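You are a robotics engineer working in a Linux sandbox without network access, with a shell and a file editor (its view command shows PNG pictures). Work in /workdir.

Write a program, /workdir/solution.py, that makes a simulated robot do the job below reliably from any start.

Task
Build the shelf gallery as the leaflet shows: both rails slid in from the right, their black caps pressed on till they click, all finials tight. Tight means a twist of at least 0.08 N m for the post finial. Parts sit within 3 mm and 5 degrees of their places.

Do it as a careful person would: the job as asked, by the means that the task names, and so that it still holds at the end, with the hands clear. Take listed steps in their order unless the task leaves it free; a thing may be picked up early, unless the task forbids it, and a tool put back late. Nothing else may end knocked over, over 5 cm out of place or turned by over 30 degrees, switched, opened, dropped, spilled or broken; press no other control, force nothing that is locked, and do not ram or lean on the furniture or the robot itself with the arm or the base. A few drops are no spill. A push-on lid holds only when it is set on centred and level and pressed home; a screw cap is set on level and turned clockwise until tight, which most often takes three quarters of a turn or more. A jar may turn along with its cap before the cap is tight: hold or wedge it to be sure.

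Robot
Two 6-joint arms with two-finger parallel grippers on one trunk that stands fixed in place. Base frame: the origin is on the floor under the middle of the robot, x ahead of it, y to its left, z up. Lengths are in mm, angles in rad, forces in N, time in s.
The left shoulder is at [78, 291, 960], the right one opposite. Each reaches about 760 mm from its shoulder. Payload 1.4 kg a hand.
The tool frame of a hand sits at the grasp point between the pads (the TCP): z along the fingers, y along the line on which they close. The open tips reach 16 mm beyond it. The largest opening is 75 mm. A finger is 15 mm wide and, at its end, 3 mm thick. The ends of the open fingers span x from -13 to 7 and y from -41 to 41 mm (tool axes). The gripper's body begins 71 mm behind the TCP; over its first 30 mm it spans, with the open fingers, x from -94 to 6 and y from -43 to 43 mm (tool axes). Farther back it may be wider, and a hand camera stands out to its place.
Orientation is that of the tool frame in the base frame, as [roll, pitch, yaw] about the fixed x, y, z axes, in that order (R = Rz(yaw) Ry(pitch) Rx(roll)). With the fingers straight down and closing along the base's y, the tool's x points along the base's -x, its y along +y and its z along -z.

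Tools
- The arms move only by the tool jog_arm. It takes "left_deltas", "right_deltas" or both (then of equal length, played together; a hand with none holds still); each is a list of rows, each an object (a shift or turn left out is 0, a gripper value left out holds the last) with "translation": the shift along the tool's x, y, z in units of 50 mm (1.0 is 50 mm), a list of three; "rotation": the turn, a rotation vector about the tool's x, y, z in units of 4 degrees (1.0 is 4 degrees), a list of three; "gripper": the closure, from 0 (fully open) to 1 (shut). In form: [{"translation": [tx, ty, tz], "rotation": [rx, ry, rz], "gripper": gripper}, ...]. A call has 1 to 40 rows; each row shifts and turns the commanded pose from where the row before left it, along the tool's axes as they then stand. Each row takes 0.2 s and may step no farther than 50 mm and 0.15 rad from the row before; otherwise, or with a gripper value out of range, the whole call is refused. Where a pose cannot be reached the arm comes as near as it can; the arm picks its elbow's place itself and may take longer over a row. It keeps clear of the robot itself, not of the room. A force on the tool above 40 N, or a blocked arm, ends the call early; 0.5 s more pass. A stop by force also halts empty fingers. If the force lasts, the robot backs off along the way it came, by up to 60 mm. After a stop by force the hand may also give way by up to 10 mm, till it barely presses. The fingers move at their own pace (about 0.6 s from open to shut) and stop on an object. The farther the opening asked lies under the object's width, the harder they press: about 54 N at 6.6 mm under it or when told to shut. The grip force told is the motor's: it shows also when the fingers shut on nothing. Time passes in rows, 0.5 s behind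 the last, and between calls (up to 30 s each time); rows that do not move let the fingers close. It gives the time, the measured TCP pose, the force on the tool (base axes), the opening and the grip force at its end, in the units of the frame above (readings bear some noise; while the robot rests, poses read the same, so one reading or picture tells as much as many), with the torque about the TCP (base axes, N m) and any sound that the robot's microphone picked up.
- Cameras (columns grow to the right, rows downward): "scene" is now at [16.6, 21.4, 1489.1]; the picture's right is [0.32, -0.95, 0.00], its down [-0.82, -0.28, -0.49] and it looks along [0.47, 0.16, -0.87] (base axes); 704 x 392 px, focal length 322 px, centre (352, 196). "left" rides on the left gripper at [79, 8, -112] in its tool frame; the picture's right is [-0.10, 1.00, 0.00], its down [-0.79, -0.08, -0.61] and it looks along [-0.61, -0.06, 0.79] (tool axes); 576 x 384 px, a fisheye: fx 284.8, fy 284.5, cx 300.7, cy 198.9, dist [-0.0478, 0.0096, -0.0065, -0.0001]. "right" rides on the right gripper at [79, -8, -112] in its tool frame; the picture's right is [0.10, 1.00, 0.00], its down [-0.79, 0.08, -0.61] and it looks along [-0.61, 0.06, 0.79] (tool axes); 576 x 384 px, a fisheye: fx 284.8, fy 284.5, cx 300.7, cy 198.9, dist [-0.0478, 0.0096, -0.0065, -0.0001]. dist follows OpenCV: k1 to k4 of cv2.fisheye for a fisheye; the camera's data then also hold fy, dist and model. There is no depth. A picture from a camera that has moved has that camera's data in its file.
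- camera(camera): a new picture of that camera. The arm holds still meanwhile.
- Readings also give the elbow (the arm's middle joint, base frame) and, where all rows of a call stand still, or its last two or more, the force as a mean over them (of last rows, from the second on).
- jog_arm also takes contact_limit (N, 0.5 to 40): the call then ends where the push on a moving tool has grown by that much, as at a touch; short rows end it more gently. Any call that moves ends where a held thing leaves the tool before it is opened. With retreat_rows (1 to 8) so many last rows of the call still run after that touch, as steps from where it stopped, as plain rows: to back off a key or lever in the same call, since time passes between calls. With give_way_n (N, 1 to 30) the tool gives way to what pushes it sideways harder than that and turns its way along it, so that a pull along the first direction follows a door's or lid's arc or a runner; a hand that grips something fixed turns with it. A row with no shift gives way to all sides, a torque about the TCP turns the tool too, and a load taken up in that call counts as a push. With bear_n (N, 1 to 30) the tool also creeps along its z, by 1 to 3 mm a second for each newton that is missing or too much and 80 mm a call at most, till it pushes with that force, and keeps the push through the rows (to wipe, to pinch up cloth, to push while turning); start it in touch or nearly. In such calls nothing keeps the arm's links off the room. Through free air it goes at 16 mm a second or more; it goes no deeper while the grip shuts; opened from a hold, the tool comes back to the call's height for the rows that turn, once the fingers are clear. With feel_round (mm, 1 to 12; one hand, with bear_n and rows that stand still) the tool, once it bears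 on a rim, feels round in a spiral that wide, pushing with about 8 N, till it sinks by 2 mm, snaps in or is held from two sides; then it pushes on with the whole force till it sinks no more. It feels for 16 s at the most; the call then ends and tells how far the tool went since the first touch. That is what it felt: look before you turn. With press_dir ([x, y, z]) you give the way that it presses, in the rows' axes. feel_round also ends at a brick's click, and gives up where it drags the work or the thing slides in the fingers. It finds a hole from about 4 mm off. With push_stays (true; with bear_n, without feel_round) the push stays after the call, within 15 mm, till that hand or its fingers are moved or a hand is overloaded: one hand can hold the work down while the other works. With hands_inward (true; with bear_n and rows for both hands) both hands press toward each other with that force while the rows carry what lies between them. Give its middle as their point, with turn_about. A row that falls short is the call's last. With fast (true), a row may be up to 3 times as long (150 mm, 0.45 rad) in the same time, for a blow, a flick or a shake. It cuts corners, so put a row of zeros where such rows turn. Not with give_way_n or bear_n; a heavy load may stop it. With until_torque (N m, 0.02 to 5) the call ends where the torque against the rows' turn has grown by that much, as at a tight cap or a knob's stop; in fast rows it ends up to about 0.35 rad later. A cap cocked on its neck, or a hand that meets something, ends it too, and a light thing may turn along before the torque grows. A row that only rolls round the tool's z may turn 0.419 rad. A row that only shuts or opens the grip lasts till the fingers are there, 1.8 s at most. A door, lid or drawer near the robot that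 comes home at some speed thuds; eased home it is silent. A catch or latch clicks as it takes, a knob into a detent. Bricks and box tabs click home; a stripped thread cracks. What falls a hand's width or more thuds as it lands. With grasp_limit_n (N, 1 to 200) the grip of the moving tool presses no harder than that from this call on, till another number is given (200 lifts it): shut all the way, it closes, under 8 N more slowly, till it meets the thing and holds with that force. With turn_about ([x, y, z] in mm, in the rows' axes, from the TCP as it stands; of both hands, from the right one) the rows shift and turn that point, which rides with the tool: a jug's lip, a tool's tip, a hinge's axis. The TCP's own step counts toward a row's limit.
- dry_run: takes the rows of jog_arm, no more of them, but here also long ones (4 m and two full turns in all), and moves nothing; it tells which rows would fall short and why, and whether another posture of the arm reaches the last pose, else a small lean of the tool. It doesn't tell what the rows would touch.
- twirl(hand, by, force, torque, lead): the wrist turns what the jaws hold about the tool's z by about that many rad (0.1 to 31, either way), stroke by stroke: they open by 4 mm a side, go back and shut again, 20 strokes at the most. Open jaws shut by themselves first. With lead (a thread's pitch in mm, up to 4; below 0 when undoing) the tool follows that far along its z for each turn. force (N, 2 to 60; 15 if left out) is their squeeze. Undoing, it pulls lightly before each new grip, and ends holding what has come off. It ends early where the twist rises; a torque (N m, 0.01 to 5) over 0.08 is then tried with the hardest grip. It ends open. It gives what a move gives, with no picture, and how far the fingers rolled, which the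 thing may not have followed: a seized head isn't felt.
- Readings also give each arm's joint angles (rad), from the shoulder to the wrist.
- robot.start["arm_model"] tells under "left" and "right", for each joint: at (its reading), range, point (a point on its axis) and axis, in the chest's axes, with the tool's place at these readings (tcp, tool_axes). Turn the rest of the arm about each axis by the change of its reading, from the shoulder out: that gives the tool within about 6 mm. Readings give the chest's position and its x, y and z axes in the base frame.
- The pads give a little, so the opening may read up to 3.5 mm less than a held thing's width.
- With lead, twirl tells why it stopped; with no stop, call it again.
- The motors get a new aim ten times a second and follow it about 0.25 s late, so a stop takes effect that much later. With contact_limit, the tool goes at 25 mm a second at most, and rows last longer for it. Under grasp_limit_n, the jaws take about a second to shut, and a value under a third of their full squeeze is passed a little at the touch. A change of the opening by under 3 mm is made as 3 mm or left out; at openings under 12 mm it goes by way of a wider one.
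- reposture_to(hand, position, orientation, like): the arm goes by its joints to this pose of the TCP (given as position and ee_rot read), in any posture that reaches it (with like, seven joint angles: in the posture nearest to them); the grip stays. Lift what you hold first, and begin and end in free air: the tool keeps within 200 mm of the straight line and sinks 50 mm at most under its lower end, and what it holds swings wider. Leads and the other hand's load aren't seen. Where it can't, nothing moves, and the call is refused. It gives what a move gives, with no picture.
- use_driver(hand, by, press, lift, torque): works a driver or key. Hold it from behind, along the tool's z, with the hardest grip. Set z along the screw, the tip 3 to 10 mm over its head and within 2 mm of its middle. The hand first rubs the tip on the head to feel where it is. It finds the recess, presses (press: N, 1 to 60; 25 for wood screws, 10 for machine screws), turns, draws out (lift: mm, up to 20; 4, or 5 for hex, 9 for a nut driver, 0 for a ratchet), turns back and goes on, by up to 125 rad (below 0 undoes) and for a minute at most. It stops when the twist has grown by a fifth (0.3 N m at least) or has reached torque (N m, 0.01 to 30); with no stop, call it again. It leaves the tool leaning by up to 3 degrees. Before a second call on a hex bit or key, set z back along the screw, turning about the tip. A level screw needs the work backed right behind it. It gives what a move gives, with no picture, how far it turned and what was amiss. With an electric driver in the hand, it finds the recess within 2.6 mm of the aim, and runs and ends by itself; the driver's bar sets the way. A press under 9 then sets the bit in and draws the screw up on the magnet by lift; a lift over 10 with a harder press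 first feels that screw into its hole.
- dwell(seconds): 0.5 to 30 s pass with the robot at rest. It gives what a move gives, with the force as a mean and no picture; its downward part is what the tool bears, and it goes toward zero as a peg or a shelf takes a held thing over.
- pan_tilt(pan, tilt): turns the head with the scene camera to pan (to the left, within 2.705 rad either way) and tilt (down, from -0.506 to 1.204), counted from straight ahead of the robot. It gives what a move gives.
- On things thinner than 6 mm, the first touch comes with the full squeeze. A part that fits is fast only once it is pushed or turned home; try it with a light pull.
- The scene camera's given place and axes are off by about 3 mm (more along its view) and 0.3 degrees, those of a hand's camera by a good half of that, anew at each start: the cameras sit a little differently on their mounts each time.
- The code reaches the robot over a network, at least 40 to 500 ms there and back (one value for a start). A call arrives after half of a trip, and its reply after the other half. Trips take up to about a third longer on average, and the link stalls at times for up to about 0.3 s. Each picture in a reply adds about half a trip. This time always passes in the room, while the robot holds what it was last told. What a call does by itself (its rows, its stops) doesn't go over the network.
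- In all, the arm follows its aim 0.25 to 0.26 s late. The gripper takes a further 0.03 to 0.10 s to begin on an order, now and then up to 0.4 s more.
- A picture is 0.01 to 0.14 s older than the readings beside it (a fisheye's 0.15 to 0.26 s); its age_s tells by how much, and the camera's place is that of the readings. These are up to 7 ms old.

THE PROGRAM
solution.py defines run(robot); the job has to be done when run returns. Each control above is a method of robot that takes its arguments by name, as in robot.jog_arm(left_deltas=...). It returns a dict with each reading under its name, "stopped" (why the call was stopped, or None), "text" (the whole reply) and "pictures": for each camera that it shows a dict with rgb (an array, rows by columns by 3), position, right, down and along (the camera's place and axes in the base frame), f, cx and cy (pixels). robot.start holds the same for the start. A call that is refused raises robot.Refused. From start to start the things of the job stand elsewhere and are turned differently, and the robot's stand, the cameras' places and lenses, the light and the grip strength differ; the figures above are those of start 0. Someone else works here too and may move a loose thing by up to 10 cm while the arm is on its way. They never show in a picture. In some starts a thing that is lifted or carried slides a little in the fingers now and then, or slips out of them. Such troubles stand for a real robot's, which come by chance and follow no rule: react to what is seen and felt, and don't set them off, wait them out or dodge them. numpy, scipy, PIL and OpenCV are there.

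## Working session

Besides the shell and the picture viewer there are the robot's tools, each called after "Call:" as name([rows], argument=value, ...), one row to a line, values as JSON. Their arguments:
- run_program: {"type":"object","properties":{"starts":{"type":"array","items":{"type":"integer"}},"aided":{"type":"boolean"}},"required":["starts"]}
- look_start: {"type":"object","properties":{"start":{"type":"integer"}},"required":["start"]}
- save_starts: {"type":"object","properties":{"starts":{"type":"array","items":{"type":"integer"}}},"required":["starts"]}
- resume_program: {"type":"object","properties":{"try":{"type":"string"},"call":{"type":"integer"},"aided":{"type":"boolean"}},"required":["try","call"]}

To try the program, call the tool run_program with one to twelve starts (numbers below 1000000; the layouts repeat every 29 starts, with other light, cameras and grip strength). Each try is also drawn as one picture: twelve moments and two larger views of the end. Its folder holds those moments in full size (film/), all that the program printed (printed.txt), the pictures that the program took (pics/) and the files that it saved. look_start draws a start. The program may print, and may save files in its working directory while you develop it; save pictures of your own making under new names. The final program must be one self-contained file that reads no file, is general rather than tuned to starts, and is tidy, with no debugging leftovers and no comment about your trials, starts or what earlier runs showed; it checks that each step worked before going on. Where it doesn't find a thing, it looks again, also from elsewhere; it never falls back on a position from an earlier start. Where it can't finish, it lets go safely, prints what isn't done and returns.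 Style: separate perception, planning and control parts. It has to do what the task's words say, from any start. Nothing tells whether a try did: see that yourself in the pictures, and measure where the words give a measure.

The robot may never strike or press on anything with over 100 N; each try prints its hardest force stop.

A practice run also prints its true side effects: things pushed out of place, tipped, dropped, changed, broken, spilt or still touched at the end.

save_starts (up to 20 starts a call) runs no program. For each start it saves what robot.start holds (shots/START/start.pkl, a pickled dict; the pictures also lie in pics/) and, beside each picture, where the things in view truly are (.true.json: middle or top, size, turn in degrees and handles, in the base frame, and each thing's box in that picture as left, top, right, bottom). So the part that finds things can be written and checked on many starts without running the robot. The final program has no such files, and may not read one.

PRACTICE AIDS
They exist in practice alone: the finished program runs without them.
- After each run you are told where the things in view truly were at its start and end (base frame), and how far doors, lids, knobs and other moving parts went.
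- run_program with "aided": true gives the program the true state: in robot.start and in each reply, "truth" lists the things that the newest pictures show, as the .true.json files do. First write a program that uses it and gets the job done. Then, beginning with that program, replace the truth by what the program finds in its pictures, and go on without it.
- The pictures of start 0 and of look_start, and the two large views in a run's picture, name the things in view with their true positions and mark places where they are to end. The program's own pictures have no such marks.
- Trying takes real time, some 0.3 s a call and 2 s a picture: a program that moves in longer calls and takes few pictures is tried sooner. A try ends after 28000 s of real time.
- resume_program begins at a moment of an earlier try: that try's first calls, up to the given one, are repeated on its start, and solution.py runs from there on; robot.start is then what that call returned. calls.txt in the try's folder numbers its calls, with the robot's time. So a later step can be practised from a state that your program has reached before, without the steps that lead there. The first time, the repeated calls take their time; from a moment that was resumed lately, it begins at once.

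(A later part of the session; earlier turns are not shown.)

```bash
cd /workdir && cat src/handle.py src/bench.py
```

```text
# ----------------------------------------------------------------------------
# Control: taking, carrying and setting down parts
# ----------------------------------------------------------------------------
class Handler(Bench):
    """Brings parts into the hand that can fit them."""

    def on_table(self, thing, slack=1.0):
        return Freedom(thing, vec(4, 4, 1.2) * slack, (0.6, 0.6, slack * min(8.0, 200 / thing.shape.radius)))

    def in_hand(self, thing, lone_view):
        """The hand's own camera can hardly tell how far off the part is."""
        turn, arm = (0.8, 2.5, 0.8) if thing.kind in (POST, RAIL) else (2, 5, 2), thing.parent
        sight = arm.pose @ pose(rot_y(math.atan2(-arm.model.mount[0, 3], -arm.model.mount[2, 3])))
        return Freedom(thing, (2.5, 0.8, 0.8 if lone_view else 2.5), turn, sight)

    def sight_lying(self, view, thing):
        """A survey of a part that is about to be taken."""
        way = np.zeros(3) if thing.seat is None else self.board.pose[:3, :3] @ thing.seat.way
        shifts = [d * way for d in (-8, 8) if way.any()] + list(ring(10, 0, 6))
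        return search([view], self.things, thing, [shifted(thing.pose, s) for s in shifts], lambda: [self.on_table(thing)])

    def sight_held(self, views, arm, board_freedom):
        """A survey of the board and of the part in the hand, which may have slid or swung between the fingers."""
        slides = [pose(p=p[[0, 2, 1]]) for p in np.vstack([ring(7, 0, 6), ring(14, 0, 10)])]
        swings = [pose(rot_y(math.radians(a))) for a in (6, -6, 12, -12)]
        starts = [arm.pose @ T @ arm.held.local for T in slides + swings]
        return search(views, self.things, arm.held, starts, lambda: [board_freedom, self.in_hand(arm.held, len(views) == 1)])

    def take(self, thing, arm, grasp, width, slack=4.5):
        """Grips a part with the tool at `grasp` in its frame; the fingers have to stop within `slack` of `width`."""
        gap = width + FINGER_ROOM
        self.travel(arm, plan_standoff(self.room(arm, alone=True), thing.pose @ grasp, gap), gap)
        survey = self.sight_lying(self.look(arm), thing)
        if not (survey.confirms(thing, LIKELY) or survey.confirms(thing, 0.3) and survey.filling(thing) > 0.75):
            raise Astray("the %s is not where it was" % thing.kind.name)
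        survey.commit()
        if survey.mend_spin(thing) or thing.kind in (CAP, FINIAL) and thing.seat is None and restance(survey, self.things, thing):
            raise Setback("the %s lies otherwise than thought" % thing.kind.name)
        shorter = thing.pose @ grasp @ np.array([pose(p=-back * UP) for back in np.arange(0, 3.1, 0.5)])
        T = shorter[(joint_margin(arm.model.rough_joints(shorter)) > 0.005).argmax()]
        arm.settle(shifted(T, -min(pose_gap(T, arm.pose)[0], 30) * T[:3, 2]), 2.0, 2)
        for rise in (0, 1.5, 3, 4.5):
            arm.settle(shifted(T, rise * UP), 1.2, 4, pace=0.25)
            arm.grip()
            print('   grip', d6(T, arm.pose), 'gap', arm.gap)  # DEV
            if arm.gap < width + 1.5:
                break
            arm.open(gap)
        if not width - slack < arm.gap < width + 1.5:
            self.let_go(arm, gap)
            raise Astray("the fingers missed the %s" % thing.kind.name)
        unaligned = untwist(inverse(arm.pose) @ thing.pose @ grasp) * vec(1, 0, 1, 0, 1, 0)
        way = UP if thing.seat is None else self.board.pose[:3, :3] @ thing.seat.way
        thing.parent, thing.local, thing.seat, arm.held = arm, twist(unaligned) @ inverse(grasp), None, thing
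        arm.move(shifted(T, 25 * way), 0.25)

    def let_go(self, arm, gap, out=None):
        """Opens the fingers without load on them and draws them back; a part is left so far `out` of its seat."""
        arm.relax()
        thing, arm.held = arm.held, None
        if thing is not None:
            self.place(thing, out)
        arm.open(gap)
        arm.move(plan_standoff(self.room(arm), arm.pose, gap), 0.25)

    def set_down(self, arm, targets, stance, costs=0.0):
        """Sets the part in the hand down in the handiest of some poses."""
        thing, gap = arm.held, arm.gap + FINGER_ROOM
        tools = targets @ inverse(thing.local)
        costs = costs + rate_tools(self.room(arm, alone=True), with_approach(tools), gap, 0.0)
        if not np.isfinite(costs.min()):
            raise Setback("no way to set the %s down" % thing.kind.name)
        T, target = tools[costs.argmin()], targets[costs.argmin()]
        self.travel(arm, shifted(T, 25 * UP))
        arm.settle(shifted(T, 5 * UP), 1.5, 3, pace=0.25)
        arm.press(Push(shifted(T, -UP), -1.5 * UP, apply(target, thing.shape.middle)), pace=0.15)
        self.let_go(arm, gap)
        thing.pose, thing.stance = shifted(target, (thing.pose - target)[:3, 3] * vec(1, 1, 0)), stance

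    def rest(self, arm, T, stance):
        """Sets the part in the hand down at T, turned about its own axis as suits the arm."""
        self.set_down(arm, T @ np.array([pose(rot_z(a)) for a in GRASPS[arm.held.kind].spins]), stance)

    def room_when_built(self, arm):
        built = [Thing(seat.kind, self.board.pose @ seat.pose) for seat in POST_SEATS + RAIL_SEATS + FINIAL_SEATS]
        return Room(arm.model, built + [t for t in self.things if t.kind.top is not None], self.clutter)

    def within_reach(self, thing):
        return any(rate_grasps(self.room_when_built(arm), GRASPS[thing.kind], [thing.pose]).min() < 6
                   for arm in self.arms.values())

    def haul(self, thing):
        """Catches hold of a part as it lies and draws it nearer. Returns whether there is a way to."""
        plans = [(*plan_catch(self.room(arm, [thing], alone=True), thing), arm) for arm in self.arms.values()]
        cost, T, arm = min(plans, key=lambda plan: plan[0])
        others, grasp = [t for t in self.things if t is not thing], inverse(thing.pose) @ T
        targets, costs = haul_targets(thing, T, arm.side, *free_spots(others, self.clutter, self.area))
        costs += rate_tools(self.room_when_built(arm), [targets @ grasp], CATCH_WIDTH, 0.0)
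        if not np.isfinite(cost + costs.min()):
            return False
        self.take(thing, arm, grasp, CATCH_WIDTH, CATCH_WIDTH - 8)
        self.set_down(arm, targets, thing.stance, costs)
        return True

    def plan(self, thing, goal_costs):
        rooms = {side: self.room(arm, [thing], alone=True) for side, arm in self.arms.items()}
        return plan_hop(rooms, thing, goal_costs, lambda: resting_places(thing, self.things, self.clutter, self.area))

    def seated(self, seat):
        return next((t for t in self.things if t.seat is seat and t.parent is self.board), None)

    def fetch(self, seat, rate, sides=tuple(ARM_BASE)):
        """Passes a part on till the arm on one of the sides holds it in a way that suits the seat; returns that arm.

        `rate(room)` gives the costs of the grasps at the seat for the room's arm."""
        for arm in self.arms.values():
            if arm.held is not None:
                return arm
        parts = [self.seated(seat)] if self.seated(seat) else [t for t in self.things if t.kind is seat.kind and t.parent is None]
        if not parts:
            raise Astray("no loose %s is to be seen" % seat.kind.name)
        goal_costs = {side: rate(self.room(self.arms[side], parts[:1] * bool(parts[0].seat), alone=True)) for side in sides}
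        for _ in range(4):
            hops = [(hop, part) for part in parts for hop in [self.plan(part, goal_costs)] if hop is not None]
            if not hops:
                break
            hop, part = min(hops, key=lambda entry: entry[0].cost)
            arm = self.arms[hop.side]
            self.take(part, arm, hop.grasp, hop.width)
            if hop.target is None:
                return arm
            self.rest(arm, hop.target, hop.stance)
            parts = [part]
        if any(self.haul(part) for part in parts if part.kind in CATCH_POINTS and part.parent is None):
            raise Astray("a %s had to be drawn nearer first" % seat.kind.name)
        raise Astray("no way to bring a %s to its place" % seat.kind.name)

    def best_spin(self, arm, seat, spins, outs, force=np.zeros(3)):
        """Of like turns of the held part about its axis, the one that suits the arm best while it goes into the seat."""
        stages = [self.board.pose @ np.array([seat.at(out, a) for a in spins]) @ inverse(arm.held.local) for out in outs]
        cost = rate_tools(self.room(arm, alone=True), with_approach(stages[0]) + stages[1:], arm.gap + 10, 0.0)
        if not np.isfinite(cost.min()):
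            raise Setback("the %s can't be brought to its place as it is held" % arm.held.kind.name)
        usable = np.isfinite(cost)
        cost[usable] += rate_giving(arm.model, stages[0][usable], (self.board.pose @ seat.pose)[:3, 3], force)
        return spins[cost.argmin()]

    @contextlib.contextmanager
    def entering(self, arm, seat):
        """While the held part goes into a seat. After a setback it is drawn out again, or left there if it sticks."""
        part, begun, way = arm.held, arm.pose, self.board.pose[:3, :3] @ seat.way
        part.seat = seat

        def depth():
            return (begun - arm.pose)[:3, 3] @ way

        try:
            yield
        except Setback:
            if arm.held is part and not arm.empty():
                arm.relax()
                if arm.draw(shifted(arm.pose, way * (depth() + 10))) or depth() < 8:
                    part.seat = None
                else:
                    self.let_go(arm, arm.gap + FINGER_ROOM, max(seat.out(inverse(self.board.pose) @ part.pose), 0))
            raise

    def gauge(self, arm, points, axis=None, enough=1.0):
        """The board's pose as this arm finds it near some points. A part that it holds is measured too,
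        with the help of the other hand's camera, for going in along `axis`."""
        held, focus, views = arm.held, points.mean(0), []
        if held is not None:
            eye = (arm.pose @ arm.model.mount)[:3, 3]
            bodies = [(t.shape, t.pose) for t in self.things] + arm.bodies()[:2]
            known = insight(eye, focus) * max(share_seen(eye, points, bodies), 0.3) * self.look(arm).shows(points).mean()
            views = self.watch(arm.partner, points, [held], known, axis, enough)
        views.insert(0, self.look(arm))
        for _ in range(4):
            freedom = board_about(self.board, focus)
            survey = self.sight_held(views, arm, freedom) if held else Survey(views, [freedom], self.things, (12, 6, 3.5, 2.5))
            frame = survey.pose_of(self.board)
            change = untwist(inverse(self.board.pose) @ frame) * vec(1, 1, 0, 0, 0, 1)
            moved = np.linalg.norm(change[:2]) > 5 or abs(change[5]) > 0.01
            self.board.pose = self.board.pose @ twist(change * (1 if moved else 0.4))
            if not moved:
                break
        if not survey.confirms(self.board, 0.55):
            raise Astray("the board is not where it was")
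        if held is not None:
            if not survey.confirms(held, 0.42):
                raise Setback("the %s is not in the hand as thought" % held.kind.name)
            held.pose = survey.pose_of(held)
            if survey.mend_spin(held):
                raise Setback("the post is held with its holes the wrong way")
        return frame


# ----------------------------------------------------------------------------
# Control: both arms at the table, looking and travelling
# ----------------------------------------------------------------------------
def stand(x, y, z, yaw, lean):
    return pose(tool_down(math.radians(yaw), math.radians(lean)), vec(x, y, z))


PARKING = {"left": stand(260, 470, 990, 35, 5), "right": stand(260, -470, 990, -35, 5)}
LOOKOUTS = {"left": [stand(*p) for p in ((330, 200, 930, -15, 25), (300, 80, 900, -10, 0), (450, 130, 890, -50, 20),
                                         (540, 250, 900, -60, 40), (590, 400, 900, 0, 45), (480, 360, 890, 50, 15),
                                         (420, 570, 900, 20, 30), (290, 480, 900, 45, 0), (270, 320, 900, -5, 0))],
            "right": [stand(*p) for p in ((350, -80, 930, 25, 25), (300, -110, 900, 10, 0), (440, 0, 890, 60, 30),
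                                          (540, -130, 900, 60, 40), (590, -230, 900, 0, 45), (470, -150, 890, -35, 15),
                                          (430, -360, 900, 70, 30), (380, -330, 900, 5, 15))]}


class Bench:
    """The arms, and what is known of the things on the table. `fast` holds the seats that are finished."""

    def __init__(self, robot):
        self.robot = robot
        self.arms = {side: Arm(robot, side) for side in ARM_BASE}
        self.arms["left"].partner, self.arms["right"].partner = self.arms["right"], self.arms["left"]
        self.things, self.board, self.area, self.clutter = [], None, None, None
        self.fast, self.shunned, self.tours = set(), [], 0

    @staticmethod
    def sweep(arm, T):
        """Moves between poses that are high over the table."""
        arm.swing(joint_steps([arm.q, arm.joints_for(T)], 0.05)[1:])

    def tour(self, arm):
        """Views from all round the table; each further tour takes them from somewhat other places."""
        views, sway = [], self.tours * 2.4
        for T in LOOKOUTS[arm.side]:
            if self.tours:
                T = pose(rot_z(0.3 * math.sin(sway)) @ T[:3, :3], T[:3, 3] + 25 * heading(sway) + 15 * UP)
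            if joint_margin(arm.model.joints(T)) > 0.03 or not self.tours:
                if self.board is None:
                    self.sweep(arm, T)
                    views.append(arm.look())
                elif self.try_travel(arm, T, arm.OPEN):
                    views.append(self.look(arm))
        return views

    def calibrate(self):
        """Finds the board, and on it the errors of both arms. Returns the views taken."""
        views = []
        for arm in self.arms.values():
            self.sweep(arm.partner, PARKING[arm.partner.side])
            own = self.tour(arm)
            fit_mount(arm.model, own[:4])
            arm.model.calibrated = True
            views += own
        self.tours += 1
        for view in views:
            view.update()
        board = calibrate_on_board(views, board_guesses(views))
        if board is None:
            raise Astray("the board is not to be seen")
        for arm in self.arms.values():
            arm.locate(arm.read)
        self.board, self.area = Thing(BOARD, board, BOARD.stances[0]), table_area(views)
        self.things = [self.board]
        return views

    def review(self):
        """Finds the board again and checks the parts on it that aren't fast. Returns the views taken."""
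        views = []
        for arm in self.arms.values():
            if arm.held is None:
                self.park(arm.partner)
                views += self.tour(arm)
        self.tours += 1
        if not views or not refind_board(views, self.things, self.board):
            raise Astray("the board is not to be seen")
        for part in self.things:
            if part.parent is self.board and part.seat not in self.fast:
                out = locate_in_seat(views, self.things, part)
                if out is not None or part.kind is not RAIL or solidity(views, part) < 0:
                    self.place(part, out)
        return views

    def survey(self):
        """Looks over the table with the hand cameras and finds the kit.

        A thing that isn't found again keeps its place, unless the views show that it has left."""
        views = self.calibrate() if self.board is None else self.review()
        loose = [t for t in self.things[1:] if t.parent is None]
        self.things = [t for t in self.things if t not in loose]
        for kind in (HOLDER, RAIL_REST, CAP_REST, RAIL, POST, FINIAL, CAP):
            wanted = kind.count - sum(t.kind is kind for t in self.things)
            found = find(views, self.things, kind, wanted, self.area) if wanted else []
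            found += [t for t in loose if t.kind is kind and solidity(views, t) > -0.2 and not any(overlap(t, f) for f in found)]
            self.things += found[:wanted]
        self.clutter = self.clutter or Clutter(views, self.things, self.area)

    def place(self, part, out):
        """Notes how far a part stands out of its seat; None means that it isn't there."""
        if out is None:
            part.attach(None)
            part.seat = None
        else:
            part.attach(self.board)
            part.local = part.seat.at(out, part.seat.spin(part.local))

    def room(self, arm, without=(), alone=False):
        things = [t for t in self.things if t not in without and t is not arm.held]
        return Room(arm.model, things, self.clutter, None if alone else arm.partner, self.shunned)

    def try_travel(self, arm, T, gap=None, insist=False):
        """Brings the tool to T if there is a clear route, or, if it insists, a narrow one.

        An empty hand changes its opening to `gap` on the way."""
        if arm.adrift:
            arm.anchor()
        goal, widest, room = arm.joints_for(T), max(arm.gap, gap or 0), self.room(arm)
        if room.other_clearance(T[None])[0] < 10:
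            return False
        route = plan_route(room, arm.q, goal, widest, arm.held, 0.08)
        if route is None and insist:
            route = plan_route(room, arm.q, goal, widest, arm.held, 0.025)
        if route is None:
            return False
        path = joint_steps([arm.q] + route, 0.03)
        if not arm.may_swing(path[1:]):
            return False
        clear = minimum_filter1d(room.clearance(path, widest, arm.held), 5)
        arm.swing(path[1:], np.clip(clear / 70, 0.2, 1.0 if arm.held is None else 0.7)[1:], gap)
        arm.anchor(30.0)
        return True

    def travel(self, arm, T, gap=None):
        """Brings the tool to T; an idle arm that is in the way is parked first."""
        other = arm.partner
        if not self.try_travel(arm, T, gap):
            if other.held is None and not self.parked(other):
                self.try_travel(other, PARKING[other.side], insist=True)
            if not self.try_travel(arm, T, gap, insist=True):
                self.shunned += [T] * 3
                raise Setback("no clear way for the %s arm" % arm.side)

    def parked(self, arm):
        return pose_gap(arm.pose, PARKING[arm.side])[0] < 50

    def park(self, arm):
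        if not self.parked(arm):
            self.travel(arm, PARKING[arm.side])

    def make_way(self, arm, tools):
        """Parks the other arm if it is near any of the tool poses that this one is about to pass."""
        if self.room(arm).other_clearance(np.array(tools)).min() < 20:
            self.park(arm.partner)

    def look(self, arm):
        return arm.look(arm.partner.bodies())

    def watch(self, arm, points, without=(), known=np.zeros((3, 3)), axis=np.zeros(3), enough=1.0):
        """Views of some points, for which the arm finds itself lookouts till their place is known well enough."""
        bodies = [(t.shape, t.pose) for t in self.things if t not in without] + arm.partner.bodies()
        views = []
        while len(views) < 2 and doubt(known, axis) > enough:
            for T, then in plan_lookouts(self.room(arm), arm.pose, points, bodies, known, axis):
                if doubt(then, axis) < 0.8 * doubt(known, axis) and self.try_travel(arm, T, arm.OPEN):
                    views.append(self.look(arm))
                    known = then
                    break
            else:
                break
        return views

    def inspect(self, arm, part):
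        """How far a part stands out of its seat, as this arm, or else the other, sees it from close by."""
        way = self.board.pose[:3, :3] @ part.seat.way
        points = apply(part.pose, ring(6, {POST: 50, RAIL: 4}.get(part.kind, 12), 4))
        views = self.watch(arm, points, [part], 20 * (np.eye(3) - np.outer(way, way)), enough=1.1) or [self.look(arm)]
        out = locate_in_seat(views, self.things, part)
        if out is None and arm.partner.held is None:
            self.park(arm)
            views = self.watch(arm.partner, points, [part], enough=1.3)
            out = locate_in_seat(views, self.things, part)
        if out is None:
            raise Astray("the %s is not to be seen in its place" % part.seat.name)
        self.place(part, out)
        if part.kind is POST and Survey(views, [board_about(self.board, part.middle)], self.things).mend_spin(part):
            raise Setback("the post has its holes the wrong way")
        return out
```

```bash
cd /workdir && cat src/arm.py src/grasp.py
```

```text
# ----------------------------------------------------------------------------
# Control: one soft arm, moved by rows and corrected from its readings
# ----------------------------------------------------------------------------
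class Setback(Exception):
    """A step did not go as planned."""


class Astray(Setback):
    """Something is not where it was believed to be."""


class Push:
    """A true tool pose, with a force (N) that the tool is to exert at a point there, and a torque (N m)."""

    def __init__(self, tool, force=(0, 0, 0), point=None, torque=(0, 0, 0)):
        lever = np.zeros(3) if point is None else (point - tool[:3, 3]) / 1000
        self.tool, self.wrench = tool, np.concatenate([force, np.cross(lever, force) + torque])

    def times(self, factor):
        return Push(self.tool, factor * self.wrench[:3], torque=factor * self.wrench[3:])


class Arm:
    """`pose` and `q` are as the calibrated model gives them; `read` and `aim` are as the motors count."""

    OPEN = 75.0
    ROW_SHIFT, ROW_TURN, MAX_ROWS, MOST_LAG = 32.0, 0.11, 40, 88.0
    FLEX = vec(0.3, 0.17, 0.14, 0.07, 0.07, 0.1)

    def __init__(self, robot, side):
        self.robot, self.side, self.model = robot, side, ArmModel(side)
        self.aim, self.bias, self.adrift = None, np.zeros(6), False
        self.partner, self.table_tint, self.held, self.snaps = None, None, None, 0
        self.note(robot.start)

    def note(self, reply):
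        side, self.reply = self.side, reply
        roll, pitch, yaw = reply[side + "_ee_rot"]
        self.gap = reply[side + "_finger_gap"]
        self.force = vec(*reply.get(side + "_mean force", reply[side + "_wrist_force"]))
        self.locate(pose(rot_z(yaw) @ rot_y(pitch) @ rot_x(roll), reply[side + "_position"]))

    def locate(self, read):
        """The links flex by a share of what the motors give way."""
        angles, s = self.reply[self.side + "_joint angles"], 1.0 if self.side == "right" else -1.0
        coarse = vec(s * angles[0], angles[1], angles[3], angles[4], s * (angles[5] - math.pi / 2), s * angles[6])
        q = solve_joints(self.side, read)
        q = q if np.abs(q - coarse).max() < 0.02 else coarse
        self.read, self.aim = read, read if self.aim is None else self.aim
        self.q = q + self.FLEX * np.nan_to_num(q - solve_joints(self.side, self.aim))
        self.pose = self.model.tool(self.q)

    def joints_for(self, T):
        q = self.model.joints(T)
        if joint_margin(q) < -0.02:
            raise Setback("a pose lies out of reach")
        return q

    def aim_for(self, q, wrench=np.zeros(6)):
        """The pose to command so that the arm stays at a posture while it exerts a wrench."""
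        J = jacobian(self.side, q + self.model.offsets)
        torques = J[:3].T @ wrench[:3] / 1000 + J[3:].T @ wrench[3:]
        low = np.maximum(JOINT_LOW + 0.005, vec(-9, -9, STRETCHED_ELBOW - 0.06, -9, -9, -9))
        aim = q + self.bias + torques * (1 + self.FLEX) / JOINT_STIFFNESS
        return forward(self.side, np.clip(aim, low, JOINT_HIGH - 0.005))

    def look(self, occluders=()):
        raw = self.robot.camera(camera=self.side)["pictures"][self.side]
        axes = np.column_stack([raw["right"], raw["down"], raw["along"]])
        self.locate(pose(rot_exp(rot_log(axes)), raw["position"]) @ inverse(CAMERA_MOUNT[self.side]))
        view = View(raw, self.model, self.q, self.gap, self.table_tint, occluders)
        if view.picture.table_share > 0.15:
            self.table_tint = view.picture.tint
        return view

    def bodies(self):
        """The hand as (shape, pose) pairs."""
        return [(shape, self.pose @ T) for shape, T in finger_bodies(self.gap) + [(HAND_SHAPE, np.eye(4))]]

    def rows_along(self, path, pace=1.0):
        """Rows that lead the aim along a path of poses, starting and ending gently."""
        shifts, turns = np.array(list(map(pose_gap, path, path[1:]))).T
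        bends = np.nan_to_num(np.abs(np.diff(solve_joints(self.side, np.array(path)), axis=0)).max(1))
        lengths = np.maximum(shifts / self.ROW_SHIFT, np.maximum(turns, bends) / self.ROW_TURN) / pace
        marks = np.concatenate([[0], np.cumsum(lengths)])
        count = math.ceil(marks[-1] + min(marks[-1], 1.5) + 1e-6)
        steps = np.minimum(np.minimum(np.arange(count), np.arange(count)[::-1]) * 0.4 + 0.4, 1)
        poses = [path[0]]
        for mark in np.cumsum(steps) / steps.sum() * marks[-1]:
            k = min(np.searchsorted(marks, mark, "right") - 1, len(lengths) - 1)
            poses.append(blend(path[k], path[k + 1], (mark - marks[k]) / lengths[k] if lengths[k] > 1e-9 else 1))
        return [row_between(A, B) for A, B in zip(poses, poses[1:])]

    def empty(self):
        return self.gap < 3.0

    def play(self, rows, **options):
        """Plays rows; returns why they were stopped, or None."""
        for k in range(0, len(rows), self.MAX_ROWS):
            stop = self.play_together({self: rows[k:k + self.MAX_ROWS]}, **options)
            if stop:
                return stop
        return None

    def play_together(self, rows, **options):
        """Plays one call's rows for this arm, or for both, and keeps track of their aims."""
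        reply = self.robot.jog_arm(**{arm.side + "_deltas": own for arm, own in rows.items()}, **options)
        stop = reply["stopped"] or ("a pose lay out of reach" if "out of reach" in reply["text"] else None)
        for arm in (self, self.partner):
            for row in rows.get(arm, ()):
                if "translation" in row:
                    arm.aim = arm.aim @ twist(np.concatenate([50 * vec(*row["translation"]), np.radians(row["rotation"]) * 4]))
            arm.snaps += "snap" in str(reply.get("heard"))
            arm.note(reply)
        for arm in (self, self.partner) if stop else ():
            arm.anchor()
        return stop

    def anchor(self, leeway=8.0):
        """Rows only shift the motors' aim, and a stop or a creep changes it untold. This sets it outright:
        to what it is believed to be if the tool is within `leeway` mm of that, else to where the tool is."""
        off, turn = pose_gap(self.aim, self.read)
        if max(off, 250 * turn) > leeway:
            self.aim, self.bias = self.read, np.zeros(6)
        self.adrift = True
        with contextlib.suppress(self.robot.Refused):
            self.note(self.robot.reposture_to(hand=self.side, position=self.aim[:3, 3].tolist(), orientation=roll_pitch_yaw(self.aim),
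                                              like=list(self.reply[self.side + "_joint angles"])))
            self.adrift = False

    def may_swing(self, postures):
        """Whether the robot, which keeps clear of itself, will let the arm go through the postures."""
        aims = [self.aim] + [self.aim_for(q) for q in postures[::-(len(postures) // self.MAX_ROWS + 1)][::-1]]
        rows = [row_between(A, B) for A, B in zip(aims, aims[1:])]
        return "fall short" not in self.robot.dry_run(**{self.side + "_deltas": rows})["text"]

    def jog(self, rows, **options):
        """Plays rows; a stop, or the loss of the part in the hand, is a setback."""
        stop = self.play(rows, **options)
        if self.held is not None and self.empty():
            raise Astray("the %s slipped out of the fingers" % self.held.kind.name)
        if stop:
            raise Setback(stop)

    def glide(self, aims, pace=1.0, gap=None):
        rows = self.rows_along([self.aim] + aims, pace) + [{}]
        if gap is not None:
            rows[0]["gripper"] = 1 - gap / self.OPEN
        self.jog(rows)

    def swing(self, postures, pace=1.0, gap=None):
        """Moves through postures that lie close together, each reached at its own pace."""
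        self.bias = np.zeros(6)
        self.glide([self.aim_for(q) for q in postures], pace, gap)

    def move(self, T, pace=0.5, gap=None):
        """Moves in a straight line to a true pose."""
        self.glide([self.aim_for(self.joints_for(T))], pace, gap)

    def draw(self, T):
        """Moves in a straight line in short pulls; returns False where something holds the tool back."""
        start = self.pose
        for share in np.linspace(0, 1, int(pose_gap(start, T)[0] / 20) + 2)[1:]:
            self.move(blend(start, T, share), 0.2)
            if pose_gap(self.pose, blend(start, T, share))[0] > 14:
                return False
        return True

    def settle(self, T, tolerance=0.8, tries=6, pace=0.4):
        """Moves to a true pose and works off what friction leaves, till within `tolerance` mm of it."""
        q = self.joints_for(T)
        for _ in range(tries):
            self.glide([self.aim_for(q)], pace)
            off, turn = pose_gap(self.pose, T)
            if max(off, 100 * turn) < tolerance:
                break
            self.trim(T, 0.7)
        return off

    def trim(self, T, share=0.3):
        """Lets later moves make up for a share of how far the tool is off T."""
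        self.bias = np.clip(self.bias + share * (self.joints_for(T) - self.q), -0.04, 0.04)

    def aim_of(self, push):
        return self.aim_for(self.joints_for(push.tool), push.wrench)

    def press(self, *pushes, pace=0.3, pause=1):
        """Goes through the pushes, with a pause of some rows at each."""
        aims = [self.aim] + list(map(self.aim_of, pushes))
        self.jog([row for pair in zip(aims, aims[1:]) for row in self.rows_along(pair, pace) + [{}] * pause])

    def press_against(self, push, partners_push):
        """Takes both arms to their pushes in step."""
        rows = {}
        for arm, own in ((self, push), (self.partner, partners_push)):
            aims = [blend(arm.aim, arm.aim_of(own), share) for share in np.linspace(0, 1, 5)]
            rows[arm] = list(map(row_between, aims, aims[1:])) + [{}] * 2
        stop = self.play_together(rows)
        if stop:
            raise Setback(stop)

    def bear(self, way, force):
        """Lets the robot creep along `way` till the tool pushes with the force."""
        self.adrift = True
        self.jog([{}] * 12, bear_n=force, press_dir=(self.aim[:3, :3].T @ way).tolist())

    def strongest(self, push):
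        """By what factor a push may be raised before the motors count the arm as blocked."""
        return 10 * self.MOST_LAG / max(pose_gap(self.aim_of(push.times(10)), self.aim_of(push.times(0)))[0], 1.0)

    def feel(self, push, radius):
        """Keeps up a light push while the tool circles across its direction in a spiral, and back to the middle."""
        across = tool_axes(push.wrench[:3], vec(1, 2, 3))
        turns = np.linspace(0, 3, 31)
        offsets = [across @ heading(2 * math.pi * t) * radius * min(0.3 + t / 2.5, 1) for t in turns] + [np.zeros(3)]
        aims = [self.aim] + [self.aim_for(self.joints_for(shifted(push.tool, o)), push.wrench) for o in offsets]
        self.jog([row_between(A, B) for A, B in zip(aims, aims[1:])] + [{}])

    def turn(self, pushes, **limit):
        """Goes through the pushes; returns whether that ended early, at a limit of the torque against the turn."""
        stop = self.play(self.rows_along([self.aim] + list(map(self.aim_of, pushes))) + [{}], **limit)
        if stop and "torque grew" not in stop:
            raise Setback(stop)
        return bool(stop)

    def relax(self):
        """Takes the force off what the tool presses on, and leaves it where it is."""
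        if self.adrift:
            self.anchor(0.0)
        self.glide([self.aim_for(self.q)], 0.6)

    def grip(self, force=200.0):
        self.jog([{"gripper": 1.0}], grasp_limit_n=force)

    def open(self, gap):
        self.jog([{"gripper": 1 - gap / self.OPEN}])


def row_between(A, B):
    step = untwist(inverse(A) @ B)
    return {"translation": (step[:3] / 50).tolist(), "rotation": (step[3:] / math.radians(4)).tolist()}


# ----------------------------------------------------------------------------
# Planning: grasps, and chains of grasps that bring a part to its place
# ----------------------------------------------------------------------------
class Grasps:
    """Tool poses in a part's frame: for each grasp, its copies under the part's symmetry."""

    def __init__(self, entries, spins):
        self.spins = np.radians(spins)
        self.tools = np.array([pose(rot_z(a)) for a in self.spins]) @ np.array([entry[0] for entry in entries])[:, None]
        self.widths, self.costs = (np.array([entry[k] for entry in entries]) for k in (1, 2))


def across(height, pitch, depth, spin=0):
    """The fingers close across the axis at `height`, with that point `depth` beyond the TCP."""
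    return pose(tool_down(math.radians(spin), math.radians(pitch)), UP * height) @ pose(p=-UP * depth)


def astride(height, pitch, overlap):
    """Like `across`, with the fingertips reaching `overlap` past the axis where the pitch allows."""
    axis = across(height, pitch, 0)[2, :3]
    past = unit(UP - axis * axis[2])
    return across(height, pitch, np.clip(((FINGERTIPS @ past).max() - overlap) / max(past[2], 0.05), 6, 16))


def over_post(pitch):
    """Across a finial, with the fingertips just clear of the post under it."""
    T = across(0, pitch, 9.5)
    return shifted(T, UP * (3.5 - apply(T, FINGERTIPS)[:, 2].min()))


def end_to_end(middle, depth, flip):
    return pose(tool_axes(vec(1, 0, 0), UP * flip), vec(-depth, 0, middle))


FINGERTIPS = np.array([(x, y, 16.0) for x in (-4.4, 6.5) for y in (-3, 3)])
ALL_ROUND = range(0, 360, 8)
GRASPS = {
    POST: Grasps([(across(height, pitch, depth, spin), POST_WIDTH, cost) for spin in (0, 90) for pitch in range(-138, 139, 6)
                  for height, depth, cost in ((64, 0, 0.0), (76, 0, 0.3), (66, 8, 0.6), (80, 10, 2.0))], (0, 180)),
    FINIAL: Grasps([(across(8, pitch, depth), FINIAL_WIDTH, cost) for pitch in range(-150, 151, 6)
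                    for depth, cost in ((5, 0.0), (9.5, 0.5))] +
                   [(end_to_end(16, 9, flip), 31.8, 2.0) for flip in (1, -1)], ALL_ROUND),
    CAP: Grasps([(astride(height, pitch, 4.3), 15.2, cost) for pitch in range(-174, 181, 6)
                 for height, cost in ((11, 0.0), (14, 0.5))] +
                [(end_to_end(12, 10, flip), CAP_LENGTH, 2.0) for flip in (1, -1)], ALL_ROUND),
    RAIL: Grasps([(astride(height, side * pitch, overlap), RAIL_WIDTH, cost + extra) for side in (1, -1) for pitch in range(48, 133, 7)
                  for height, cost in ((150, 0.0), (176, 0.7), (120, 1.0)) for overlap, extra in ((10, 0), (4, 1))],
                 ALL_ROUND)}
HOLDING = Grasps([(astride(middle + aside, side * pitch, 8), RAIL_WIDTH, 0.0) for middle in (55.5, 135.5) for aside in (-16, -8, 8, 16)
                  for side in (1, -1) for pitch in range(69, 112, 7)], ALL_ROUND)
TURNING = Grasps([(over_post(pitch), FINIAL_WIDTH, 0.0) for pitch in range(-60, 79, 6)], ALL_ROUND)
FINGER_ROOM = 16.0
APPROACH = 35.0
HOP_COST = 4.0


def with_approach(tools):
    """Tool poses (..., 4, 4), those from which the fingers close in on them, and those a little above."""
    back, above = tools.copy(), tools.copy()
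    back[..., :3, 3] -= APPROACH * tools[..., :3, 2]
    above[..., 2, 3] += 20
    return [tools, back, above]


def rate_tools(room, stages, gap, reserve=1.0):
    """Cost of taking the tool through stages (each n poses); inf where less than the reserve of room is left."""
    margin = np.min([joint_margin(room.model.rough_joints(tools)) for tools in stages], axis=0)
    cost = np.full(len(margin), np.inf)
    index, clear = np.flatnonzero(margin > 0.025 * reserve), np.inf
    for tools in stages:
        if len(index):
            clear = np.minimum(clear, room.hand_clearance(tools[index], gap))
            index, clear = index[clear > 3 * reserve], clear[clear > 3 * reserve]
    if len(index):
        axes = stages[0][index, :3, :3]
        cost[index] = (4 * ramp(margin[index], 0.3, 0) ** 2 + 4 * ramp(clear, 12, 3) ** 2 +
                       1.5 * (1 + axes[:, 2, 2]) + 4 * axes[:, 2, 1] ** 2)
        for T in room.shunned:
            near = np.linalg.norm(stages[0][index, :3, 3] - T[:3, 3], axis=1) < 120
            cost[index] += near * ramp((axes * T[:3, :3]).sum((1, 2)), 2.6, 2.95)
    return cost


def rate_grasps(room, grasps, poses, stages=with_approach):
    """Cost of each grasp's copies, for a part that passes through the poses."""
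    cost = np.full(grasps.tools.shape[:2], np.inf)
    tools = poses[0] @ grasps.tools
    for width in np.unique(grasps.widths):
        mask = (grasps.widths == width)[:, None] & (tools[..., 2, 2] < -0.1)
        passed = stages(tools[mask]) + [T @ grasps.tools[mask] for T in poses[1:]]
        cost[mask] = rate_tools(room, passed, width + FINGER_ROOM)
    return cost


class Hop:
    """One arm takes a part with the tool at `grasp` in the part's frame, and brings the part to `target`."""

    def __init__(self, side, grasp, width, target, stance, cost):
        self.side, self.grasp, self.width, self.target, self.stance, self.cost = side, grasp, width, target, stance, cost


def plan_hop(rooms, thing, goal_costs, resting_places):
    """The first hop of the cheapest chain to the goal, or None.

    `goal_costs` holds each arm's costs of the grasps there; `resting_places()` yields (pose, stance) pairs."""
    grasps = GRASPS[thing.kind]
    here = {side: rate_grasps(room, grasps, [thing.pose]) for side, room in rooms.items()}
    nowhere = np.full(grasps.tools.shape[:2], np.inf)
    places = [(thing.pose, thing.stance), (None, None)]
    costs = [[here[side].min(1) for side in rooms], [goal_costs.get(side, nowhere).min(1) for side in rooms]]
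    if np.min(np.sum(costs, axis=0) + grasps.costs) > 1.5 * HOP_COST:
        for T, stance in resting_places():
            places.append((T, stance))
            costs.append([rate_grasps(room, grasps, [T]).min(1) for room in rooms.values()])
    costs = np.array(costs) + grasps.costs / 2
    edges = np.array([(one + costs).min((1, 2)) for one in costs]) + HOP_COST
    edges[:, 2:] += [1.5 * (stance.name == "upright" and thing.kind is POST) for _, stance in places[2:]]
    total, following = dijkstra(edges.T, indices=1, return_predecessors=True)
    if not np.isfinite(total[0]):
        return None
    arm, grasp = np.unravel_index((costs[0] + costs[following[0]]).argmin(), costs[0].shape)
    side = list(rooms)[arm]
    return Hop(side, grasps.tools[grasp, here[side][grasp].argmin()], grasps.widths[grasp], *places[following[0]], total[0])


STAGING_AIMS = [(370, 0), (330, 170), (330, -170), (450, 330), (450, -330)]


def free_spots(things, clutter, area):
    """Points on the table or on the rail rest, and how much even, free ground lies round each."""
    xy = np.stack(np.meshgrid(np.arange(max(area[0][0] + 55, 250), 620, 12.0),
                              np.arange(max(area[0][1] + 90, -480), 480, 12.0)), -1).reshape(-1, 2)
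    ground = ground_height([t for t in things if t.kind is RAIL_REST], xy)
    free = np.linalg.norm(xy[:, None] - Room(None, things, clutter).beads[:, :2], axis=-1).min(1, initial=100.0)
    for radius in (90, 75, 60, 45, 30, 15):
        around = xy[:, None] + ring(radius, 0, 16)[:, :2]
        uneven = np.maximum(ground_height(things, around), clutter.height(around)) != ground[:, None]
        free[uneven.any(1)] = np.minimum(free, radius - 15)[uneven.any(1)]
    free[ground_height(things, xy) != ground] = 0
    return np.column_stack([xy, ground]), np.minimum(free, 70)


def resting_places(thing, things, clutter, area):
    """Poses in which a part may be set down near a few handy spots, each with its stance."""
    others = [t for t in things if t is not thing]
    room, (spots, free) = Room(None, others, clutter), free_spots(others, clutter, area)
    for aim in STAGING_AIMS:
        spot = spots[(np.linalg.norm(spots[:, :2] - aim, axis=1) - 3 * free + 1e4 * (free < 25)).argmin()]
        for stance in thing.kind.stances:
            for turn in np.radians(np.arange(0, 360, 30)) if stance.name == "lying" or thing.kind is POST else [0.0]:
                for local in stance.poses[:2 if thing.kind is POST and stance.name == "lying" else 1]:
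                    T = pose(rot_z(turn), spot) @ local
                    if not stance.on_table and room.part_clearance(thing.kind, shifted(T, 12 * UP)[None])[0] > 6:
                        yield T, stance


CATCH_POINTS = {POST: (60, 70, 80), FINIAL: (6.6, 22.6), CAP: (11,)}
CATCH_WIDTH = 34.0


def plan_catch(room, thing):
    """A cost, and a tool pose that just catches hold of a far part with level fingers, however the part is turned."""
    bearing = bearing_of(thing.middle, room.model.side)
    tools = np.array([pose(tool_down(bearing + math.radians(turn), math.radians(lean)), apply(thing.pose, height * UP)) @
                      pose(p=-depth * UP) for turn in range(-60, 61, 5) for lean in range(10, 85, 2)
                      for height in CATCH_POINTS[thing.kind] for depth in (5, 8, 10.5, 13)])
    beads = placed_beads(thing.pose, BEADS[thing.kind])
    local = (beads[:, :3] - tools[:, None, :3, 3]) @ tools[:, :3, :3]
    missed = np.maximum(np.min([solid.distance(local * vec(1, 0, 1)) for solid in FINGER_SOLIDS], axis=0), 0)
    half = np.where(missed < beads[:, 3], np.sqrt(np.maximum(beads[:, 3] ** 2 - missed ** 2, 0)), -1e3)
    high, low = (local[..., 1] + half).max(1), (local[..., 1] - half).min(1)
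    tools[:, :3, 3] += tools[:, :3, 1] * (high + low)[:, None] / 2
    cost = rate_tools(room, with_approach(tools), CATCH_WIDTH + FINGER_ROOM, 0.3) + (high - low) / 8
    cost += 6 * ramp(np.take_along_axis(local[..., 2], half.argmax(1)[:, None], 1)[:, 0], 5, 13) ** 2
    cost[high - low > CATCH_WIDTH + 3] = np.inf
    return cost.min(), tools[cost.argmin()]


def haul_targets(thing, tool, side, spots, free):
    """Poses of a part that is drawn to the free spots, and their costs.

    The hand leans as it did at the pose `tool`; with a small part it may straighten up if it has to."""
    spots, free = spots[free >= 40][::3], free[free >= 40][::3]
    turns = bearing_of(spots, side) - bearing_of(thing.middle, side)
    cost = np.abs(np.linalg.norm((spots - ARM_BASE[side])[:, :2], axis=1) - 450) / 30 - free / 15
    tilts, targets = [0.0] if thing.kind is POST else [0.0, 0.3, 0.6], []
    for tilt in tilts:
        T = pose(rot_exp(tilt * unit(np.cross(UP, tool[:3, 2])))) @ thing.pose
        foot = vec(*apply(T, thing.shape.middle)[:2], apply(T, thing.shape.corners)[:, 2].min())
        targets += [pose(rot_z(turn), spot) @ shifted(T, -foot) for turn, spot in zip(turns, spots)]
    return np.array(targets), np.concatenate([cost + 30 * tilt for tilt in tilts])


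def plan_standoff(room, T, gap):
    """A pose straight back from the tool pose T, if possible with the fingers well clear of everything.

    It is turned a little where the joints' ranges call for that."""
    for turn in [np.zeros(3)] + [angle * axis for angle in (0.05, -0.05, 0.1, -0.1, 0.2, -0.2) for axis in np.eye(3)]:
        tools = np.array([T @ pose(rot_exp(turn), -back * UP) for back in np.arange(APPROACH - 10, 101, 10)])
        tools = tools[joint_margin(room.model.rough_joints(tools)) > 0.03]
        if len(tools):
            return tools[np.minimum(room.hand_clearance(tools, gap), TRAVEL_CLEARANCE).argmax()]
    return T


def rate_giving(model, tools, point, force):
    """Cost of how far the soft joints give when the tool exerts a force at a point."""
    costs = []
    for q in model.rough_joints(tools):
        _, origins, axes = arm_chain(model.side, q + model.offsets)
        levers = np.cross(axes, point - origins)
        gives = levers @ force / 1000 / JOINT_STIFFNESS
        costs.append(8 * np.abs(gives).max() + (np.linalg.norm(gives @ levers) / 40) ** 2)
    return np.array(costs)


def rate_pressing(room, grasps, poses, force):
    """Like `rate_grasps`, for a part that is to be pressed on with a force at the first of the poses."""
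    cost = rate_grasps(room, grasps, poses)
    usable = np.isfinite(cost)
    cost[usable] += rate_giving(room.model, poses[0] @ grasps.tools[usable], poses[0][:3, 3], force)
    return cost


def plan_hold(room, rail, force):
    """A tool pose that grips a seated rail between two posts to exert a force along it, or None."""
    cost, tools = rate_pressing(room, HOLDING, [rail.pose], force), rail.pose @ HOLDING.tools
    tools, cost = tools[np.isfinite(cost)], cost[np.isfinite(cost)]
    if len(tools):
        cost[(room.hand_clearance(tools, RAIL_WIDTH) < 8.5) | (room.other_clearance(tools) < 15)] = np.inf
    return tools[cost.argmin()] if np.isfinite(cost).any() else None


def plan_stroke(rooms, seat):
    """The longest easy clockwise stroke round a finial at the pose `seat`: a side, and tool poses in the seat's frame."""
    best = 1.0, None, None
    for side, room in rooms.items():
        for tools, cost in zip(TURNING.tools, rate_grasps(room, TURNING, [seat])):
            for first in np.flatnonzero(np.isfinite(cost)):
                order = (first - np.arange(len(cost))) % len(cost)
                worth = np.cumsum(1 - cost[order] / 4.5)
                if worth.max() > best[0]:
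                    best = worth.max(), side, tools[order[:worth.argmax() + 1]]
    return best[1:]


FINGER_END = np.array([(x, y * (3 + 0.165 * up), 16 - up) for up in np.arange(0, 21, 2.0) for y in (-1, 0, 1)
                       for x in np.linspace(-4.4 - 0.78 * up, 6.5, 6)])


def plan_prod(room, points, way, force):
    """A cost, and tool poses with the shut fingers' flank behind a rail's head at each of the points, to push along `way`."""
    axes = np.array([tool_down(math.radians(yaw), math.radians(lean)) @ rot_z(math.radians(spin))
                     for yaw in range(0, 360, 12) for lean in range(0, 76, 12) for spin in range(0, 360, 45)])
    axes = axes[axes[:, :, 2] @ way > -0.1]
    ways, centre = way @ axes, vec(-1.5, 0, 10)
    ahead = ways @ (FINGER_END - centre).T
    touching = ((FINGER_END - centre) ** 2).sum(1) - ahead ** 2 < 7 ** 2
    reach = axes @ centre + np.outer(np.where(touching, ahead, -np.inf).max(1), way)
    stages = [np.array([pose(R, point - r) for R, r in zip(axes, reach)]) for point in points]
    cost = rate_tools(room, stages + with_approach(stages[0])[1:], 0.0) - 2 * np.abs(ways[:, 1])
    usable = np.isfinite(cost)
    cost[usable] += 2 * rate_giving(room.model, stages[-1][usable], points[-1], force * way)
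    return cost.min(), [tools[cost.argmin()] for tools in stages]
```

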